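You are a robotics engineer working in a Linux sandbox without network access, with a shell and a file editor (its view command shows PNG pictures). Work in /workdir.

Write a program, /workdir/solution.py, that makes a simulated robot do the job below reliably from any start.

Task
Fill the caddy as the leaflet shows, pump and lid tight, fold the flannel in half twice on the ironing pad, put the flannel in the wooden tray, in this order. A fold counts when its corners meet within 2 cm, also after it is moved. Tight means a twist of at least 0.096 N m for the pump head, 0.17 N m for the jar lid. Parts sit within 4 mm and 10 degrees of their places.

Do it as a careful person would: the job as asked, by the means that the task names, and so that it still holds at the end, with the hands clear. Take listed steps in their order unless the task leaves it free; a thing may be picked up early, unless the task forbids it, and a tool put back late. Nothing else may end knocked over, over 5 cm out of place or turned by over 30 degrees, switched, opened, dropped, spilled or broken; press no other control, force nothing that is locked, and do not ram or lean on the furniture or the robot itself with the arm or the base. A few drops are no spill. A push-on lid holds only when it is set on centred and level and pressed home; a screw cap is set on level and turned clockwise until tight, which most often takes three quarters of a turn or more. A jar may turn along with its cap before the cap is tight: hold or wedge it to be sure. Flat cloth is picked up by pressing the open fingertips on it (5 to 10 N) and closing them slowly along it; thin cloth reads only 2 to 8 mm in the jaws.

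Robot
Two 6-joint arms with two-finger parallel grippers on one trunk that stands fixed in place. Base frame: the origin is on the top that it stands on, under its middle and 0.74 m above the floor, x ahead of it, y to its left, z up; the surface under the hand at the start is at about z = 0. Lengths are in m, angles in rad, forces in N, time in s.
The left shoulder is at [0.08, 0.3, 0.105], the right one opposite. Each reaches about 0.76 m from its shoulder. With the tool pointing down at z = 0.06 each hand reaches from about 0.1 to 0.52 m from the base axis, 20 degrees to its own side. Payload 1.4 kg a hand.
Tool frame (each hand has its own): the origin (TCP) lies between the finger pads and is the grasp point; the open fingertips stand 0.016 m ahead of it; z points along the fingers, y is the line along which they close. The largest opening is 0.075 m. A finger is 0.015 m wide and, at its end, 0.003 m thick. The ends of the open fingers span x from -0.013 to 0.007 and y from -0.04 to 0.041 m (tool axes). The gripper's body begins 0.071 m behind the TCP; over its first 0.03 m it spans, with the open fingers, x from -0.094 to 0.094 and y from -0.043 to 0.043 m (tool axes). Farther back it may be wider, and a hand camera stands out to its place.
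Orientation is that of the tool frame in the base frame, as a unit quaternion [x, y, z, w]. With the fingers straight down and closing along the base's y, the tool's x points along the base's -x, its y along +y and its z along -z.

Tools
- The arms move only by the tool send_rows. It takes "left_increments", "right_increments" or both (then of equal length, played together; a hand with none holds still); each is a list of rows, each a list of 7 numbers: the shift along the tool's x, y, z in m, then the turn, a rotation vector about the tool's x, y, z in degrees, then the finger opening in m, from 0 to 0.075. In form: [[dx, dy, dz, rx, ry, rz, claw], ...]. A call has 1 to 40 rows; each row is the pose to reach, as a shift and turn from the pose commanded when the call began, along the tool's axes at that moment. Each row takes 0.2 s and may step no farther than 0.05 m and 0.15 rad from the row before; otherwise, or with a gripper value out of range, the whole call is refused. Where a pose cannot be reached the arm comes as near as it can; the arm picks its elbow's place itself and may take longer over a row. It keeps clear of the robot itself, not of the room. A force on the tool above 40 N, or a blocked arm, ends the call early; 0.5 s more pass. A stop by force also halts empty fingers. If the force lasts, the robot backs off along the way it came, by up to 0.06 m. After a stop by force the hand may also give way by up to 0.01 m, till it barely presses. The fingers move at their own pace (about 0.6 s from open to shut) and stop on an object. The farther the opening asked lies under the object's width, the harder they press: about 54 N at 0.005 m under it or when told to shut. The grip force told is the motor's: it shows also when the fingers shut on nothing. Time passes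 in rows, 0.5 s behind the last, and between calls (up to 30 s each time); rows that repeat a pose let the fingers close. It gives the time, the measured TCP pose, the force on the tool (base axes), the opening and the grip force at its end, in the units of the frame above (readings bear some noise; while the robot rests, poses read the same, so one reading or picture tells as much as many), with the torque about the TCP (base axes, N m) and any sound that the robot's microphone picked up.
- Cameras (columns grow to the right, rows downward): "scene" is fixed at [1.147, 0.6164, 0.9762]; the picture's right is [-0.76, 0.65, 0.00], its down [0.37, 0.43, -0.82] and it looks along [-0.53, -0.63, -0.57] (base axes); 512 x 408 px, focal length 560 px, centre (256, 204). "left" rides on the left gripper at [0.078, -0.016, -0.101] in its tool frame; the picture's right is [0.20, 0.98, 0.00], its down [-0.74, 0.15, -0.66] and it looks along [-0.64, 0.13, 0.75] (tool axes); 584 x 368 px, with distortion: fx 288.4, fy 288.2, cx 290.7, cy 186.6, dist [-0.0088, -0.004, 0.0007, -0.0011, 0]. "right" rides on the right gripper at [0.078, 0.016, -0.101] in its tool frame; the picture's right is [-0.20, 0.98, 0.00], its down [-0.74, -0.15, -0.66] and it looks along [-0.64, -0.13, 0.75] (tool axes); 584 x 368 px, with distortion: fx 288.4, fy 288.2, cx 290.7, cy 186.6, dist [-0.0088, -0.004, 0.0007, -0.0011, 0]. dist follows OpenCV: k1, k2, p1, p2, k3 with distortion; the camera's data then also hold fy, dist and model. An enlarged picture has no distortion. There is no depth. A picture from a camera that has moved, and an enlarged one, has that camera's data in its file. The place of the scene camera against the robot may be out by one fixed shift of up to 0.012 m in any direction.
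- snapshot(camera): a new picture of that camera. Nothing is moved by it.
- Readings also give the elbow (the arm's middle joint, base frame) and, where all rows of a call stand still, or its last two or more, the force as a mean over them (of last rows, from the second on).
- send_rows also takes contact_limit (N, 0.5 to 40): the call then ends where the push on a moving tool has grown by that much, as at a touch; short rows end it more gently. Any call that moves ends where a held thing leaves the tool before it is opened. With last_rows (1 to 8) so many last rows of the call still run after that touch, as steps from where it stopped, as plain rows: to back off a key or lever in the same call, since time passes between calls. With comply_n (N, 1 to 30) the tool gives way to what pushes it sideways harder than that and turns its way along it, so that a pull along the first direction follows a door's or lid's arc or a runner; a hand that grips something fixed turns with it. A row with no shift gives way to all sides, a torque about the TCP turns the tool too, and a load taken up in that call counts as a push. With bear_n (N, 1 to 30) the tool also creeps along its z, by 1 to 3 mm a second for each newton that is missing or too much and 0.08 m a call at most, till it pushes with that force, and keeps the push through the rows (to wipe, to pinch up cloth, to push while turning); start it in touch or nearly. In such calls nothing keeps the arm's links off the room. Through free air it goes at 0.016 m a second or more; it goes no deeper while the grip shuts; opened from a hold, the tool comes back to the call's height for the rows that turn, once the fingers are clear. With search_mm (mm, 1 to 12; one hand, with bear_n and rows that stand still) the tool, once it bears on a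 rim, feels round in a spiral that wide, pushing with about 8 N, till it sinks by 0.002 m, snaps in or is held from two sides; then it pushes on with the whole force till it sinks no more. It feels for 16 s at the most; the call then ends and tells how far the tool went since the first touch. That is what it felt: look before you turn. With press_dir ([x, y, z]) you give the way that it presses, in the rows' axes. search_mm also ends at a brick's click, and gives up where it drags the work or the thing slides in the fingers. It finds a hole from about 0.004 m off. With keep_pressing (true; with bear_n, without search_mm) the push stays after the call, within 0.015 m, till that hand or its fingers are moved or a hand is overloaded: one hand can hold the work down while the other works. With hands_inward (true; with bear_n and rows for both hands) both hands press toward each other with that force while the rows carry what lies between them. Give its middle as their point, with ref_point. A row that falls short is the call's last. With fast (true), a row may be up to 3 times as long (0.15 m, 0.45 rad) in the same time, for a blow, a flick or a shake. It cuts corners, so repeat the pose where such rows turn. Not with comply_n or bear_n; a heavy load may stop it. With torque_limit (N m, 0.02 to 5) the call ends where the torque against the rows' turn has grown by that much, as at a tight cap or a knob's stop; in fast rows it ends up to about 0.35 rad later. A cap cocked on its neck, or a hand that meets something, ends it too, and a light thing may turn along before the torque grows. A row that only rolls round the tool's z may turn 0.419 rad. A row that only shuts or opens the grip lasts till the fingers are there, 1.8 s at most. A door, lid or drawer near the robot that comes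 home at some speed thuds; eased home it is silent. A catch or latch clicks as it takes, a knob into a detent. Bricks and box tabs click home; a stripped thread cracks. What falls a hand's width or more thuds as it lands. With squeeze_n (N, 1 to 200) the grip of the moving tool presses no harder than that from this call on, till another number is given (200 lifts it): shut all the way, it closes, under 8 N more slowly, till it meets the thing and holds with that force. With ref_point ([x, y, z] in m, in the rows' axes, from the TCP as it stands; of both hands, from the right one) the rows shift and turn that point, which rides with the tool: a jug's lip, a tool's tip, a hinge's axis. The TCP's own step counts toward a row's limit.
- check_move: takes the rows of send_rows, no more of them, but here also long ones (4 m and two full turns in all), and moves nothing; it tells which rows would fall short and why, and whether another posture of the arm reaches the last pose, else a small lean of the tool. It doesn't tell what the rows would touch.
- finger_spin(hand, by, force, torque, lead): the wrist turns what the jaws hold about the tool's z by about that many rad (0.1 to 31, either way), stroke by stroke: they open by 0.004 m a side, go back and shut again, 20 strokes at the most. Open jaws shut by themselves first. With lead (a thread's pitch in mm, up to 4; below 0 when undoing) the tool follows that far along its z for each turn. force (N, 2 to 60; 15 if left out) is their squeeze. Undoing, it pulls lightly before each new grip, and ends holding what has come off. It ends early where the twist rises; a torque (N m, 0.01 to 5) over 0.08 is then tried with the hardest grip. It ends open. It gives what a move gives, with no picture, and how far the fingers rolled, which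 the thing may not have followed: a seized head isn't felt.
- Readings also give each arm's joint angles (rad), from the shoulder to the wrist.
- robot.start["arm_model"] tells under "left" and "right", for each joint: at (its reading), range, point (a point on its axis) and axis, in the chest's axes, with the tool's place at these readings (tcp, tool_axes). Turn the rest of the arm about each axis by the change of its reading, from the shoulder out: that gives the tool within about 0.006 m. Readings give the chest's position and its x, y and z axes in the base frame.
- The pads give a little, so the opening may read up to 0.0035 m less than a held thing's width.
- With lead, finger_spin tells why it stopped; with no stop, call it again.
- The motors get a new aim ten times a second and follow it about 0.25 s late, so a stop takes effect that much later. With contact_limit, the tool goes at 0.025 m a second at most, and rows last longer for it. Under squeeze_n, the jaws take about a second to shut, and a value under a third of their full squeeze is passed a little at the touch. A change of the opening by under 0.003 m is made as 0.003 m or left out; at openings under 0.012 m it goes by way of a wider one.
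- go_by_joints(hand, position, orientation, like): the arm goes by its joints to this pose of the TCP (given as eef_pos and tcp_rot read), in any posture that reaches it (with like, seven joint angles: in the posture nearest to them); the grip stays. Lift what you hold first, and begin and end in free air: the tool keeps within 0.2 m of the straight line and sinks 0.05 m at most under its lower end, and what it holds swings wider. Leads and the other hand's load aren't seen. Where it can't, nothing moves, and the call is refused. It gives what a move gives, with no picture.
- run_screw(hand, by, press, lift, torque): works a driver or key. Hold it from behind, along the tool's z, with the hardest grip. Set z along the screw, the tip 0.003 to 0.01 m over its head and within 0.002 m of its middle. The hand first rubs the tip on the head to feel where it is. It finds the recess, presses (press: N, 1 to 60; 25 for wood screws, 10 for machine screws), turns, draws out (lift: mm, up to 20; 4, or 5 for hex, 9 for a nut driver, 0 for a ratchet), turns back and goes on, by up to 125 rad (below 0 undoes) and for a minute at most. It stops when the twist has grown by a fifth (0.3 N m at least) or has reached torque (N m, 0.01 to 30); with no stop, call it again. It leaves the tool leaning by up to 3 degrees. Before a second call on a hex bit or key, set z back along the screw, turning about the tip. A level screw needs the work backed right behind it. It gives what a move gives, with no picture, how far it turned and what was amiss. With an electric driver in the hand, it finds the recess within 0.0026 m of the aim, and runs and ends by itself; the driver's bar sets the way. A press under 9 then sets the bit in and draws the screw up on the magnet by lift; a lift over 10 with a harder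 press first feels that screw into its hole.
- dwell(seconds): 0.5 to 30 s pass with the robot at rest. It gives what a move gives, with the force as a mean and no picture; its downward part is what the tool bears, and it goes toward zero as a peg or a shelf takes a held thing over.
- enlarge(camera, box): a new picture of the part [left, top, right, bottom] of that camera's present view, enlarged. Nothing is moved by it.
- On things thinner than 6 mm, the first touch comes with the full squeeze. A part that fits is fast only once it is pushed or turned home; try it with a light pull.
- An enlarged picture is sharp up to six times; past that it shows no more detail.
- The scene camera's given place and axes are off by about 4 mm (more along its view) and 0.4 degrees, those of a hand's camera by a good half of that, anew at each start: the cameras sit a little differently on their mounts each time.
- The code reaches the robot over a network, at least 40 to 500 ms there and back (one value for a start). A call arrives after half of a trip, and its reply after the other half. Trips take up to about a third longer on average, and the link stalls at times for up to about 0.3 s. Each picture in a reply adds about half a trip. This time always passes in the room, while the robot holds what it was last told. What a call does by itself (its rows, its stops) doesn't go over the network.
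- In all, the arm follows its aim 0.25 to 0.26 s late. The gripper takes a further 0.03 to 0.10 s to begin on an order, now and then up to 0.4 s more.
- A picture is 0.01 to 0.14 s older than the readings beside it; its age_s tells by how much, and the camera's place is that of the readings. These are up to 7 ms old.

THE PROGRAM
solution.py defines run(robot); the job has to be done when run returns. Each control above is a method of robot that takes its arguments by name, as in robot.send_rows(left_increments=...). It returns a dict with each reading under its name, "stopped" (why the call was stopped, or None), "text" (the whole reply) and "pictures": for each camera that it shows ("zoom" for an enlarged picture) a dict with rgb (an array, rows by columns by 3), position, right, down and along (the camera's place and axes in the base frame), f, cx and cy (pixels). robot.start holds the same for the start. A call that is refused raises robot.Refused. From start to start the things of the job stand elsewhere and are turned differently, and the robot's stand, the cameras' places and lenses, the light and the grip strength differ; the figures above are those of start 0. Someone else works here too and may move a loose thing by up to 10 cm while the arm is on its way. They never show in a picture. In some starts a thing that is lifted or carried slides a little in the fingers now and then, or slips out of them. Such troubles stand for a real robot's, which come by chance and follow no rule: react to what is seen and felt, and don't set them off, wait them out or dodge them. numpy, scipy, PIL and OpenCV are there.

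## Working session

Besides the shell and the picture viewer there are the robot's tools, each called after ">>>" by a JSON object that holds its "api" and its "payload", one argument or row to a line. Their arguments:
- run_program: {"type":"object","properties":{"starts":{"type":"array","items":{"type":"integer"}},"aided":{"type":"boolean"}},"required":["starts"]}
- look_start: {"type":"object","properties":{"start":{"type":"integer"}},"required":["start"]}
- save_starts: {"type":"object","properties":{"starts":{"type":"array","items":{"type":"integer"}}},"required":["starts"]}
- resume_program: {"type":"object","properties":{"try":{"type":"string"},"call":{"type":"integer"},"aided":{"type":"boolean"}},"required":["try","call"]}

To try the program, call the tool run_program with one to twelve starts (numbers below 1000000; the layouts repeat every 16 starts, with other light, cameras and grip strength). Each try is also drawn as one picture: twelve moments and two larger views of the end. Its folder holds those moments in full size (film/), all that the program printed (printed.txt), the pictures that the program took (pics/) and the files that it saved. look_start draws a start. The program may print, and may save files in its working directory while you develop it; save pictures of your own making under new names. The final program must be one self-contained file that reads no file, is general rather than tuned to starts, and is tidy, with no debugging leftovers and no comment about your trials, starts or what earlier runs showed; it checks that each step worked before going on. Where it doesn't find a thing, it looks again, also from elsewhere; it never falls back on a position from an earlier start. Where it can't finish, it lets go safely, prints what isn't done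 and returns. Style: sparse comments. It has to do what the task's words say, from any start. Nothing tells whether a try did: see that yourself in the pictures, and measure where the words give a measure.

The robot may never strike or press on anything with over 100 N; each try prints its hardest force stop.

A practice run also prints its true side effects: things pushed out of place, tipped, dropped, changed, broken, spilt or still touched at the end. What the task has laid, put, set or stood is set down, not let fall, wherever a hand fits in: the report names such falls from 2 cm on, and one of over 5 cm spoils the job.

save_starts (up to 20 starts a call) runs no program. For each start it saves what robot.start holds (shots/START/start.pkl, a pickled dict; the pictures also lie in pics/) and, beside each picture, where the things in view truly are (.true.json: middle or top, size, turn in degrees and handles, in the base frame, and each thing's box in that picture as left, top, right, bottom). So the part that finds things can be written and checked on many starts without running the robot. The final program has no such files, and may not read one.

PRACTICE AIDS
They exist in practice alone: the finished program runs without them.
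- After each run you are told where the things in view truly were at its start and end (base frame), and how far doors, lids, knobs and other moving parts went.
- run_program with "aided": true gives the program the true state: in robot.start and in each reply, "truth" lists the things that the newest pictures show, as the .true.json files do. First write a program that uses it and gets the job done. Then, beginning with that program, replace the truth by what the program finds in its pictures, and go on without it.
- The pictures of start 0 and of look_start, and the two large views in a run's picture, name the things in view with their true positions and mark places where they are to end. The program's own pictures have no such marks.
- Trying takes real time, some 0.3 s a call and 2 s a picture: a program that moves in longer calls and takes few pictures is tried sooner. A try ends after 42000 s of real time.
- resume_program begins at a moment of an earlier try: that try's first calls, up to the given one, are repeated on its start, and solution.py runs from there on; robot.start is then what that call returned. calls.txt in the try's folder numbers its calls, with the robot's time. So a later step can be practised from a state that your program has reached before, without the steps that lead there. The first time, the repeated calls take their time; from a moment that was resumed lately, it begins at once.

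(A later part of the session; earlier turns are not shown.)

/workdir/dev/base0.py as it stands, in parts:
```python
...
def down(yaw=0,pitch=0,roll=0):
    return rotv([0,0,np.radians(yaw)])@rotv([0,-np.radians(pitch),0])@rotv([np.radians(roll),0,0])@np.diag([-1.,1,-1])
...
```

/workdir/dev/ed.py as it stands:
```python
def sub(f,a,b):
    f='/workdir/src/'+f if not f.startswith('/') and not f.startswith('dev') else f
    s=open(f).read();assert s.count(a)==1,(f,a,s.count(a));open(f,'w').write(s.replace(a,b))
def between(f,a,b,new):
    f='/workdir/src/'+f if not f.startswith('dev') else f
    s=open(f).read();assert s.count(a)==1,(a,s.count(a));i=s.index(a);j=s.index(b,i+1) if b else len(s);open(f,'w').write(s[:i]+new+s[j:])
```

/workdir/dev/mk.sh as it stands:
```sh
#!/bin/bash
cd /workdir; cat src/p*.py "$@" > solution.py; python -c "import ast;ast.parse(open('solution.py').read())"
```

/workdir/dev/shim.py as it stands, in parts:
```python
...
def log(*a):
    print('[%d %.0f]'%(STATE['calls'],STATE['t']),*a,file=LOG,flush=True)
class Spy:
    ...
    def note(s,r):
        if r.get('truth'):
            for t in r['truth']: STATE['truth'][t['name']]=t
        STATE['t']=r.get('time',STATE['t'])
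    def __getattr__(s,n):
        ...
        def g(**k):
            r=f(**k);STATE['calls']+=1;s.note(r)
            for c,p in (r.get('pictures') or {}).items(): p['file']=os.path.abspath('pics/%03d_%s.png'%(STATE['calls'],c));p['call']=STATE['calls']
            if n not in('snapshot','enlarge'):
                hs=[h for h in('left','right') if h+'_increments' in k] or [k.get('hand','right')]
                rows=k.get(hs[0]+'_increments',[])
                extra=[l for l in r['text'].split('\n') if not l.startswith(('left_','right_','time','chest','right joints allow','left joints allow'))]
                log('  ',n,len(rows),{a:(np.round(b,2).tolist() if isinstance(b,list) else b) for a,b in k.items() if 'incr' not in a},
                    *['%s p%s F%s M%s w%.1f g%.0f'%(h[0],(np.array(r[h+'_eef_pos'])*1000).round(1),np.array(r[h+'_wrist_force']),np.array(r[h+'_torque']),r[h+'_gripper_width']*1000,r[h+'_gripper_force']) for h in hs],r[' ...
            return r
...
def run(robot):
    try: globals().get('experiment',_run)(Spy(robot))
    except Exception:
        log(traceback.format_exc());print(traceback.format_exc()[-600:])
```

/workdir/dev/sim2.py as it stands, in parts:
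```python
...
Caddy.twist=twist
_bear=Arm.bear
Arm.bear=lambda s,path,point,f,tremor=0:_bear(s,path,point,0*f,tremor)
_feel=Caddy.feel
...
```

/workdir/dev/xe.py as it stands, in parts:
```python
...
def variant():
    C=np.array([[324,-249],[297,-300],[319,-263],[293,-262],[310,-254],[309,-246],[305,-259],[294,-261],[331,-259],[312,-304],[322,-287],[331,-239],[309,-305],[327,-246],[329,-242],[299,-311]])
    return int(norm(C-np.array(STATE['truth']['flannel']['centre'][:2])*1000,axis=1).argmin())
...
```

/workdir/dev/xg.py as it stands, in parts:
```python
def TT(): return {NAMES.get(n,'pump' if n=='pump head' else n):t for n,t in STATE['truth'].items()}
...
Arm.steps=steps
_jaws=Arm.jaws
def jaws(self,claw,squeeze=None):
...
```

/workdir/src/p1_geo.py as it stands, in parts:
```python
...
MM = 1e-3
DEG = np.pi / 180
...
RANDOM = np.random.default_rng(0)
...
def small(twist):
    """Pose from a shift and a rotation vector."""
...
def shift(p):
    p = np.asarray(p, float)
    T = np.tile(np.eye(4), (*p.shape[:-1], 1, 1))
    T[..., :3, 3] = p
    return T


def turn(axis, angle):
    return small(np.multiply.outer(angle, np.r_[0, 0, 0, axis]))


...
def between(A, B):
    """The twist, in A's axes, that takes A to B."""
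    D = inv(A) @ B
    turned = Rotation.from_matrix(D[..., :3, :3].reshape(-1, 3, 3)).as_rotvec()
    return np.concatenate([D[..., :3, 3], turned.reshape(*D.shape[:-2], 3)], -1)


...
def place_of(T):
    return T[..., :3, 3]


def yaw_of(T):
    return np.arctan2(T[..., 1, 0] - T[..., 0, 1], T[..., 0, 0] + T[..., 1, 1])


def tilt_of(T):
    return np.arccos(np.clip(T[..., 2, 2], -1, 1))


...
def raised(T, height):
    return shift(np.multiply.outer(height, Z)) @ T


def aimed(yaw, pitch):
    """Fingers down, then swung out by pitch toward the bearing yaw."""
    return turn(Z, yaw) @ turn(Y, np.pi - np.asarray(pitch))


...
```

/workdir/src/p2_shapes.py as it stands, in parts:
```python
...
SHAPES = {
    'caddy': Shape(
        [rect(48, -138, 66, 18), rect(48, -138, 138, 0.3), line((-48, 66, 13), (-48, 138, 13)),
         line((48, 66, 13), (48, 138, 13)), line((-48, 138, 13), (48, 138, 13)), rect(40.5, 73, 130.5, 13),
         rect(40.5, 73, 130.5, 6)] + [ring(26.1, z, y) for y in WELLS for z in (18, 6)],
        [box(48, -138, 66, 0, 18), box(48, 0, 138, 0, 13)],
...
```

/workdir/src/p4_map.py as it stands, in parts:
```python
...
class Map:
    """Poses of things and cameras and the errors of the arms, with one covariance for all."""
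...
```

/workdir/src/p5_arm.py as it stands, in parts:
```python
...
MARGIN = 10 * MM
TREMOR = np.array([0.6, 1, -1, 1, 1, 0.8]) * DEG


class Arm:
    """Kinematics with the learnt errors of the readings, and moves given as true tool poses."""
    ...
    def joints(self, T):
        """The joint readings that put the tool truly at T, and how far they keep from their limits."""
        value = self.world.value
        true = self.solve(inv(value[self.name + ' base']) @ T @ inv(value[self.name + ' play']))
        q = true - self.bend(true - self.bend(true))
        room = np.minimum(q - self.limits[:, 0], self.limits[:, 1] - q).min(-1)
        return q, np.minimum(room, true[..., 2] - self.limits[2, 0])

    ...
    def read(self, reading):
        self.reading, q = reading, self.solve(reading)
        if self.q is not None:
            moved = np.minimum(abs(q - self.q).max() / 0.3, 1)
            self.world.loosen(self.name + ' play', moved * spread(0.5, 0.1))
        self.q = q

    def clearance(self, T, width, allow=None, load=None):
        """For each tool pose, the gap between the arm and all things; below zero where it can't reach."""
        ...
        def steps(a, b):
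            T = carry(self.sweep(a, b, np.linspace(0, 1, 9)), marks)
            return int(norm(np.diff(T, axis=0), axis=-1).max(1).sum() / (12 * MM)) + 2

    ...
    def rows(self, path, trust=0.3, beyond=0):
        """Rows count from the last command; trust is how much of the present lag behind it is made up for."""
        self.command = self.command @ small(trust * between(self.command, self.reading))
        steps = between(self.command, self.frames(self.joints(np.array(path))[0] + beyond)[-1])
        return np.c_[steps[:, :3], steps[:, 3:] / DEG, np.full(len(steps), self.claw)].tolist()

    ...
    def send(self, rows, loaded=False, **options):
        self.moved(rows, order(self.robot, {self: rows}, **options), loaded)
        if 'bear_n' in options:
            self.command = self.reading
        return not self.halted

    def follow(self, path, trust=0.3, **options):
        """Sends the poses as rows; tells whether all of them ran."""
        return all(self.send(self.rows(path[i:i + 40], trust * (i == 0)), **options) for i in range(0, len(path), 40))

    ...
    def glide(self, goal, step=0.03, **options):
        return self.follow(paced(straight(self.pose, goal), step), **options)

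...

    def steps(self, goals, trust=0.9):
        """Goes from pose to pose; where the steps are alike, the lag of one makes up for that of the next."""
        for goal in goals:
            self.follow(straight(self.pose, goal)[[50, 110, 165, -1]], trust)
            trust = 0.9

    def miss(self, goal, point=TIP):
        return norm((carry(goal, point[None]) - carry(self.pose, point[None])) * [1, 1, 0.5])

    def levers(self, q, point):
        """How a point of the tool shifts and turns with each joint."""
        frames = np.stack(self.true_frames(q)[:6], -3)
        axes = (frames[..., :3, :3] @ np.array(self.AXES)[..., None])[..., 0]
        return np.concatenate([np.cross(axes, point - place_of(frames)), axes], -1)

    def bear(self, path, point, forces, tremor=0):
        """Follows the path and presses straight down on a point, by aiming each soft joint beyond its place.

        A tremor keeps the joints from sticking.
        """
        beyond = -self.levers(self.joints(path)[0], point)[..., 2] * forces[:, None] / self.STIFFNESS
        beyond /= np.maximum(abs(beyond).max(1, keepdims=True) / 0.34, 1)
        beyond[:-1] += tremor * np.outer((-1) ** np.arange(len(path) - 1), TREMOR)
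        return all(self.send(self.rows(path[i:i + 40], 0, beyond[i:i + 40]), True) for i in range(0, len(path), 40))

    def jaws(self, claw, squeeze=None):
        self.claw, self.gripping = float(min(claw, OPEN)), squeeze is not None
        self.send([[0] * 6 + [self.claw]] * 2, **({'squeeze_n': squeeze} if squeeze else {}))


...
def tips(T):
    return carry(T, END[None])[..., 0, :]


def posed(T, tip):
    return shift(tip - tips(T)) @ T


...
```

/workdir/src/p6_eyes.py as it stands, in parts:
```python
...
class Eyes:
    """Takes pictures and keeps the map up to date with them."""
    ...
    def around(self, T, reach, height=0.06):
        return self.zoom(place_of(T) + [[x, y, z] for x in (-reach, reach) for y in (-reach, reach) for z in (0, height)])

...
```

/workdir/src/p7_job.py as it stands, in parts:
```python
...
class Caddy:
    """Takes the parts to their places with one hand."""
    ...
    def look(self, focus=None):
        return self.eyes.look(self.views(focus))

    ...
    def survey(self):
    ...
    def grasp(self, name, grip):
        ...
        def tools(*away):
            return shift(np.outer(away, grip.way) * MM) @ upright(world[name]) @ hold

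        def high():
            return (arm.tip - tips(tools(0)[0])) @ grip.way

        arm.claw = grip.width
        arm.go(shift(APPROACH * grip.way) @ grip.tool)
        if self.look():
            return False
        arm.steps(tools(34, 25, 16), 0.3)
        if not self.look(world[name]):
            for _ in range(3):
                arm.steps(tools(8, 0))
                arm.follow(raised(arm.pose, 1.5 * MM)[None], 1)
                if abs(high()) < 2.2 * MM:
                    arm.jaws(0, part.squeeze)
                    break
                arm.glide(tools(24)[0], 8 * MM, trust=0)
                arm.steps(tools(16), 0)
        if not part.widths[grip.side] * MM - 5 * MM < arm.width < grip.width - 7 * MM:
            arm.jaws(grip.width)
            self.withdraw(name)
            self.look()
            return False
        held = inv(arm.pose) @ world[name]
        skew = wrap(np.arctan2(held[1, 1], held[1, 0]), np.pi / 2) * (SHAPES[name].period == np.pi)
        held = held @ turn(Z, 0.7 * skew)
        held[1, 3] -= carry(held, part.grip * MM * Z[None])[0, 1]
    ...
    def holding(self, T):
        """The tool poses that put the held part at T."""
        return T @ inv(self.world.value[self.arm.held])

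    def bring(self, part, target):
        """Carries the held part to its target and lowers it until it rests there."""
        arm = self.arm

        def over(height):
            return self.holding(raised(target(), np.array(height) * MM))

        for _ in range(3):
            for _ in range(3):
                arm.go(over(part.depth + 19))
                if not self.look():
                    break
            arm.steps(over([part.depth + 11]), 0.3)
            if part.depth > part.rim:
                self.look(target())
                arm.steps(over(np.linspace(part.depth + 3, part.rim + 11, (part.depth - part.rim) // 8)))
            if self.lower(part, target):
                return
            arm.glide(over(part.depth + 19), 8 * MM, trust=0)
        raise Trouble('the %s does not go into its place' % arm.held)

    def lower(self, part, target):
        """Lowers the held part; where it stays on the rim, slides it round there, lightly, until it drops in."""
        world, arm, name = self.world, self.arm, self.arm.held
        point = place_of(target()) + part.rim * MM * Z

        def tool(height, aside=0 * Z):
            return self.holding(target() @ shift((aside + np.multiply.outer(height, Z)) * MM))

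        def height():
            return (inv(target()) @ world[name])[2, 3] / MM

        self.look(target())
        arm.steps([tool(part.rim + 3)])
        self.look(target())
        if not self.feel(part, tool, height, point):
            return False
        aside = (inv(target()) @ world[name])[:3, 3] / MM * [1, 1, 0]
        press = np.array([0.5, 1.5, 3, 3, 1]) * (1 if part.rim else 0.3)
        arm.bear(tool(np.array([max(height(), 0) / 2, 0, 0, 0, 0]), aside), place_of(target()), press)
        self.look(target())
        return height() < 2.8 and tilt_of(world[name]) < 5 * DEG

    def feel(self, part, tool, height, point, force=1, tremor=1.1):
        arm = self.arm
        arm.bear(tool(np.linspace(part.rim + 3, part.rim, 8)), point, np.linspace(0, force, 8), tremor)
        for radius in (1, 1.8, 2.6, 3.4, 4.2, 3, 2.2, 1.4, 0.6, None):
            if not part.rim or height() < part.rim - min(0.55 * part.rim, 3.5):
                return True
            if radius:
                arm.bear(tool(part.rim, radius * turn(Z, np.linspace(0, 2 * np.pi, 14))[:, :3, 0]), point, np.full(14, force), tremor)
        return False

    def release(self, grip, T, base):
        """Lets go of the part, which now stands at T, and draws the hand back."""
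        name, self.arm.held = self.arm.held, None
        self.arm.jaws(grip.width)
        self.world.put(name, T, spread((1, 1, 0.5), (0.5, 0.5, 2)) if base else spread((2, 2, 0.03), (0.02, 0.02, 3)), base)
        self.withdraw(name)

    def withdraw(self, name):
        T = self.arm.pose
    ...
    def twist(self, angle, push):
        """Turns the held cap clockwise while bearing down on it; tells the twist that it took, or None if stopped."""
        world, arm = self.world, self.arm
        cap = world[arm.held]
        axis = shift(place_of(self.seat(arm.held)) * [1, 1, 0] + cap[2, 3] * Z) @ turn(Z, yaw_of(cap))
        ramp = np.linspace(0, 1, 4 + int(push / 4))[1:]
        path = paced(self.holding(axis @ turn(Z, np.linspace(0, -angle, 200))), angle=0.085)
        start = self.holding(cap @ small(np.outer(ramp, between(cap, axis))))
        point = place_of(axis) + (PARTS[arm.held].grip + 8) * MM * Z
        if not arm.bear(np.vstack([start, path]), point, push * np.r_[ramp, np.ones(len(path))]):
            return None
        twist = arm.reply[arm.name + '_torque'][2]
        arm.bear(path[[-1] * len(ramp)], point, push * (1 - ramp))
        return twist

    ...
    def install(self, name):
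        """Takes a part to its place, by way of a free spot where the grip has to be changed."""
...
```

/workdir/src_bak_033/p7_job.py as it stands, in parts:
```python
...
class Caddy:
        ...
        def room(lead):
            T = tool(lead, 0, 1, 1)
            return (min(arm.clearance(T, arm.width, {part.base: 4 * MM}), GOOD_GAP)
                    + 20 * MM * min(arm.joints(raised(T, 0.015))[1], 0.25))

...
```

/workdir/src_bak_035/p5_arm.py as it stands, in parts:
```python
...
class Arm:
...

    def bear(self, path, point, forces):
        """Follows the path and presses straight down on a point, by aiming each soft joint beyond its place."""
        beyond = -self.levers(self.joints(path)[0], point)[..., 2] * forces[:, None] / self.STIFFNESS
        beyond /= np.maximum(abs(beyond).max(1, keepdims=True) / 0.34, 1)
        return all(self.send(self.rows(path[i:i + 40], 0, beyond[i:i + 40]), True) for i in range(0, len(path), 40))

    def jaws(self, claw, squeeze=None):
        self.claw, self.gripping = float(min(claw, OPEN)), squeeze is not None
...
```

```bash
cd /workdir; cat > /tmp/e4.py <<'E'
exec(open('/workdir/dev/ed.py').read())
sub('p5_arm.py',"TREMOR = np.array([0.6, 1, -1, 1, 1, 0.8]) * DEG\n","")
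between('p5_arm.py',"    def steps(self, goals","    def miss(",'''    def stroke(self, goal, way=Z):
        """Plans a short stroke down a way to a pose, in which every joint slides and so lags by the same each time."""
        top = shift(16 * MM * way) @ goal
        tops = posed(small(RANDOM.uniform(-3, 3, (200, 6)) * np.repeat((0, DEG), 3)) @ top, tips(top))
        q, (backs, room) = self.joints(goal)[0], self.joints(tops)
        merit = ((backs - q) * np.sign(self.joints(top)[0] - q)).min(1) + np.minimum(room - 0.03, 0)
        beyond = np.outer((0.6, 1, 1, 0.6, 0.25, 0), backs[merit.argmax()] - q)

        def repeat(goal):
            self.send(self.rows([goal] * len(beyond), 1, beyond), True)

        self.send(self.rows([goal] * len(beyond), 0.3, beyond), True)
        return repeat

''')
between('p5_arm.py',"    def bear(self","    def jaws(",'''    def bear(self, path, point, forces):
        """Follows the path and presses on a point with these forces, by aiming each soft joint beyond its place."""
        beyond = (self.levers(self.joints(path)[0], point)[..., :3] * forces[:, None]).sum(-1) / self.STIFFNESS
        beyond /= np.maximum(abs(beyond).max(1, keepdims=True) / 0.34, 1)
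        return all(self.send(self.rows(path[i:i + 40], 0, beyond[i:i + 40]), True) for i in range(0, len(path), 40))

''')
sub('p7_job.py',"point, push * np.r_[ramp, np.ones(len(path))]):","point, down(push * np.r_[ramp, np.ones(len(path))])):")
sub('p7_job.py',"point, push * (1 - ramp))","point, down(push * (1 - ramp)))")
sub('p1_geo.py',"def aimed(","def down(amounts):\n    return np.outer(amounts, -Z)\n\n\ndef aimed(")
between('p7_job.py',"        arm.steps(tools(34, 25, 16), 0.3)","        if not part.widths[grip.side]",'''        stroke = arm.stroke(tools(13)[0], grip.way)
        if not self.look(world[name]):
            for away in (1.5, 0, 0, 0):
                stroke(tools(away)[0])
                if abs(high()) < 2 * MM:
                    break
            if abs(high()) < 3 * MM:
                arm.follow(raised(arm.pose, 1.5 * MM)[None], 1)
                arm.jaws(0, part.squeeze)
''')
between('p7_job.py',"            arm.steps(over([part.depth + 11]), 0.3)","            if self.lower(",'''            if part.depth > part.rim:
                stroke = arm.stroke(over(part.depth + 9))
                self.look(target())
                stroke(over(part.depth + 6))
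                arm.glide(over(part.rim + 16), 8 * MM, trust=1)
''')
between('p7_job.py',"    def lower(self","    def release(",'''    def lower(self, part, target):
        """Lowers the held part; where it stays on the rim, rolls it round there until it drops in."""
        arm = self.arm
        stroke = arm.stroke(self.holding(raised(target(), (part.rim + 9) * MM)))
        self.look(target())
        stroke(self.holding(raised(target(), (part.rim + 4) * MM)))
        arm.command = arm.reading
        if not self.feel(part, target):
            return False
        T = shift(place_of(self.world[arm.held]) * [1, 1, 0] + target()[2, 3] * Z) @ turn(Z, yaw_of(target()))
        arm.bear(self.holding(np.array([T] * 5)), place_of(T), down((2, 4, 4, 2, 0.5)))
        self.look(target())
        return self.height(target) < 2.8 and tilt_of(self.world[arm.held]) < 5 * DEG

    def height(self, target):
        return (inv(target()) @ self.world[self.arm.held])[2, 3] / MM

    def sunk(self, part, target):
        return not part.rim or self.height(target) < part.rim - min(0.55 * part.rim, 3.5)

    def touch(self, part, target):
        heights = part.rim + np.array([2.5, 1, 0, -1, -2, -2]) * (part.rim > 0)
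        self.arm.bear(self.holding(raised(target(), heights * MM)), place_of(target()) + part.rim * MM * Z,
                      down((0, 0.5, 1, 2, 3, 3)))

    def feel(self, part, target):
        self.touch(part, target)
        for _ in range(3):
            if not self.sunk(part, target):
                self.stir(part, target)
        return self.sunk(part, target)

    def tipped(self, part, target, ways, leans):
        """The tool poses that tip the held part toward these ways on the rim, as far as there is room."""
        arm, T = self.arm, raised(target(), part.rim * MM)
        shares = np.linspace(0, 1, 5)[:, None, None]

        def poses(turns):
            return self.holding(shift(place_of(T)) @ small(np.concatenate([0 * turns, turns], -1)) @ turn(Z, yaw_of(T)))

        turns = np.cross(Z, ways) * leans[:, None]
        gaps = arm.clearance(raised(poses(shares * turns), 4 * MM), arm.width, {part.base: 1})
        share = (np.cumprod(gaps > min(gaps[0, 0] - MM, 2 * MM), 0).sum(0) - 1) / 4
        share = (share + 0.25 * abs(np.subtract.outer(np.arange(len(share)), np.arange(len(share))))).min(1)
        self.share = share
        return poses(share[:, None] * turns)

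    def stir(self, part, target, lean=7 * DEG, press=4, side=2):
        """Rolls the held part round on the rim and pushes it toward its low side, which catches in the opening."""
        ways = turn(Z, RANDOM.uniform(0, 7) + 0.4 * np.arange(34))[:, :3, 0]
        size = np.interp(np.arange(34), (-1, 3, 21, 32), (0, 1, 1, 0))
        path = raised(self.tipped(part, target, ways, lean * size), -2 * MM)
        self.arm.bear(path, place_of(target()) + part.rim * MM * Z, side * np.sqrt(size)[:, None] * ways - press * Z)

''')
sub('dev/shim.py',"            r=f(**k);STATE['calls']+=1;s.note(r)\n","            if STATE['t']>STATE.get('cap',2300): raise TimeoutError('cap')\n            r=f(**k);STATE['calls']+=1;s.note(r)\n")
between('dev/xg.py',"_bear=Arm.bear","_jaws=Arm.jaws",'''_stir=Caddy.stir
def stir(self,part,target,*a):
    STATE['stirs']=STATE.get('stirs',0)+1;_stir(self,part,target,*a);log('   stirred',(place_of(inv(target())@self.world[self.arm.held])*1000).round(1),'share %.2f %.2f'%(self.share[4:22].min(),self.share[4:22].mean()))
Caddy.stir=stir
_stroke=Arm.stroke
def stroke(self,g,way=Z):
    f=_stroke(self,g,way);log('   stroke0 miss',((self.tip-tips(g))*1000).round(1))
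    def again(g): f(g);log('   stroke miss',((self.tip-tips(g))*1000).round(1));STATE['goal']=g
    return again
Arm.stroke=stroke
''')
E
python /tmp/e4.py; grep -n 'bear(' src/p8_cloth.py
cat > dev/xj.py <<'E'

def slide(self,part,target,lean,e,f1,f2,side):
    diag=SHAPES[self.arm.held].period==np.pi
    ways=turn(Z,yaw_of(target())+(np.arange(4)*np.pi/2+np.pi/4 if diag else np.arange(8)*np.pi/4))[:,:3,0];room=[]
    for u in ways: self.tipped(part,target,u[None],np.array([lean]));room.append(self.share[0]+RANDOM.uniform(0,.1))
    u=ways[np.argmax(room)];k=np.arange(26)
    I_=lambda *a: np.interp(k,(-1,3,8,10,16,23,25),a)
    path=self.tipped(part,target,np.tile(u,(26,1)),lean*I_(0,1,1,1,1,0,0));self.share=np.full(30,max(room))
    e=e*(1.4 if diag else 1)
    path=shift((np.outer(I_(0,-e,-e,-e,1,1,0),u)+np.outer(I_(4,8,0,0,0,-2,-2),Z))*MM)@path
    self.arm.bear(path,place_of(target())+part.rim*MM*Z,np.outer(I_(0,0,0,0,side,side*.8,0),u)+down(I_(0,0,f1,f2,f2,4,4)))
def experiment(robot):
    world=Map();eyes=Eyes(robot,world);R,L=Arm(robot,'right',world),Arm(robot,'left',world);V=variant();STATE['cap']=520
    C=Caddy(world,eyes,R);C.survey();log('@ V',V,eyes.leaflet_seen)
    feel=Caddy.feel
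    def trials(self,part,target):
        name=R.held
        if name not in TEST or not part.rim: return feel(self,part,target)
        rect=SHAPES[name].period==np.pi
        for k in range(60):
            a=RANDOM.uniform(0,6.28);o=1.7*np.array([np.cos(a),np.sin(a),0]);v=(k+V)%6;dy=rect*RANDOM.uniform(-1,1)*DEG
            tg=lambda:shift(o*MM)@target()@turn(Z,dy)
            up=lambda h:self.holding(raised(tg(),(part.rim+h)*MM))
            if k: R.glide(up(12),8*MM,trust=0)
            s=R.stroke(up(9));C.look(target());s(up(4));R.command=R.reading
            c0=np.array(STATE['truth']['bamboo caddy']['centre']);t=STATE['t']
            if v<4: self.stir(part,tg,*[(7*DEG,4,1),(7*DEG,3,2.5),(4*DEG,4,2),(10*DEG,5,2.5)][v])
            else: slide(self,part,tg,*[(8*DEG,3.5,3.5,1,2.5),(6*DEG,2.5,3,3,3.5)][v-4])
            h=self.height(target);eyes.around(target(),.06);T=TT();b=T[part.base]
            top=T[name]['foot_top_z'][1]*1000-target()[2,3]*1000-{'pump':40,'shade':55,'dish':16,'rest':16,'tealight':15}[name]
            log('@ TR',name,'v%d'%v,'h%.1f'%h,'true%.0f'%top,'t%d/%d'%(T[name]['tilt'],b['tilt']),'drag%.0f'%(norm(np.array(T['caddy']['centre'])-c0)*1000),'sh%.1f'%self.share[4:22].mean())
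    Caddy.feel=trials
    order=(('bottle','pump'),('holder','tealight','shade'),('dish',),('dish','rest'),('bottle','pump'),('dish',))[V%6]
    TEST=order[-1:]
    for n in order: C.install(n)
    log('@ DONE')
E
dev/mk.sh; sed -i 's/Arm.bear=lambda s,path,point,f,tremor=0:_bear(s,path,point,0\*f,tremor)/Arm.bear=lambda s,path,point,f:_bear(s,path,point,0*f)/' dev/sim2.py; timeout 500 python dev/sim2.py 1,6 2>&1 | tail -12 | cut -c1-600
```

```text
1  bottle 0.21/22105,65,135,25,135,65,135!,25,135!,65!,135,25,18, pump 0.03/5 jar 0.21/-1100,140,140,140!,140!, lid 0.12/-3 holder 0.12/10 (spot) dish 0.19/6 rest 0.41/9 tealight 0.26/9 soap 0.31/5 shade 0.24/14  sim 837 s, cpu 11
6  bottle 0.19/22125,60,135,20,135,65,135!,30,135!,60!,135,30,15, pump 0.05/2 jar 0.21/6100,105,105,105,105!,105!,105!, lid 0.17/-3 holder 0.24/10 (spot) (spot) dish 0.18/4 rest 0.41/4 tealight 0.36/-0 soap 0.31/5 shade 0.27/11  sim 893 s, cpu 12
```

```bash
cd /workdir; timeout 500 python dev/sim2.py 1 v 2>&1 | grep -v twist | cut -c1-200 | head -20
```

```text
1  bottle 0.21/22105,65,
    ['install', 'put_in', 'screw', 'grasp', 'grasp', 'go', 'order'] room 0.03 gap 22 27 28 [-86.  43.  26. 100. -35. -73.] [ 158. -763.  143.] pitch 37135,25,
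    ['install', 'put_in', 'screw', 'grasp', 'grasp', 'go', 'order'] room 0.03 gap 22 27 28 [-86.  43.  26. 100. -35. -73.] [ 158. -763.  143.] pitch 37135,65,
    ['install', 'put_in', 'screw', 'grasp', 'grasp', 'go', 'order'] room 0.03 gap 22 27 28 [-86.  43.  26. 100. -35. -73.] [ 158. -763.  143.] pitch 37135!,25,
    ['install', 'put_in', 'screw', 'grasp', 'grasp', 'go', 'order'] room 0.03 gap 22 25 26 [-86.  43.  26. 100. -35. -73.] [ 158. -763.  143.] pitch 37135!,65!,
    ['install', 'put_in', 'screw', 'grasp', 'grasp', 'go', 'order'] room 0.03 gap 22 27 28 [-86.  43.  26. 100. -35. -73.] [ 158. -763.  143.] pitch 37
    ['install', 'put_in', 'screw', 'grasp', 'grasp', 'stroke', 'order'] room 0.03 gap 22 1 6 [-86.  45.  26. 100. -38. -74.] [ 167. -765.  130.] pitch 40135,25,
    ['install', 'put_in', 'screw', 'grasp', 'grasp', 'go', 'order'] room 0.03 gap 22 25 26 [-86.  43.  26. 100. -35. -73.] [ 158. -763.  143.] pitch 37
    ['install', 'put_in', 'screw', 'grasp', 'grasp', 'stroke', 'order'] room 0.04 gap 22 1 6 [-86.  45.  27. 100. -38. -73.] [ 167. -765.  130.] pitch 4018, pump 0.03/5
    ['install', 'put_in', 'bring', 'lower', 'feel', 'stir', 'bear', 'order'] room 0.64 gap -0 10 34 [-73.  29.  70.  65.   4.   9.] [ 181. -705.   37.] pitch 16
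    ['install', 'put_in', 'bring', 'lower', 'feel', 'stir', 'bear', 'order'] room 0.64 gap -0 7 34 [-72.  29.  70.  65.   6.  10.] [ 181. -705.   37.] pitch 16
    ['install', 'put_in', 'bring', 'lower', 'feel', 'stir', 'bear', 'order'] room 0.64 gap -1 13 34 [-72.  29.  70.  65.   5.   9.] [ 181. -705.   37.] pitch 16 jar 0.21/-1
    ['install', 'put_in', 'bring', 'lower', 'feel', 'stir', 'bear', 'order'] room 0.67 gap -2 15 34 [-77.  24.  74.  63. -16. -33.] [ 182. -704.   55.] pitch 25
    ['install', 'put_in', 'bring', 'lower', 'feel', 'stir', 'bear', 'order'] room 0.67 gap -2 13 34 [-77.  24.  74.  63. -16. -33.] [ 182. -704.   55.] pitch 25
    ['install', 'put_in', 'bring', 'lower', 'feel', 'stir', 'bear', 'order'] room 0.67 gap -3 4 34 [-77.  24.  74.  63. -16. -33.] [ 182. -704.   55.] pitch 24100,140,140,140!,140!, lid 0.12/-3 holder
```

```bash
cd /workdir; sed -i "s/log(traceback.format_exc());print(traceback.format_exc()\[-600:\])/log(traceback.format_exc());print(traceback.format_exc()[-90:])/" dev/shim.py; dev/mk.sh dev/devutil.py dev/shim.py dev/xe.py dev/xg.py dev/xj.py; python - <<'E'
import subprocess
print(subprocess.run('python -m pyflakes solution.py',shell=True,capture_output=True,text=True).stdout[:500])
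E
```

```text
(no output)
```

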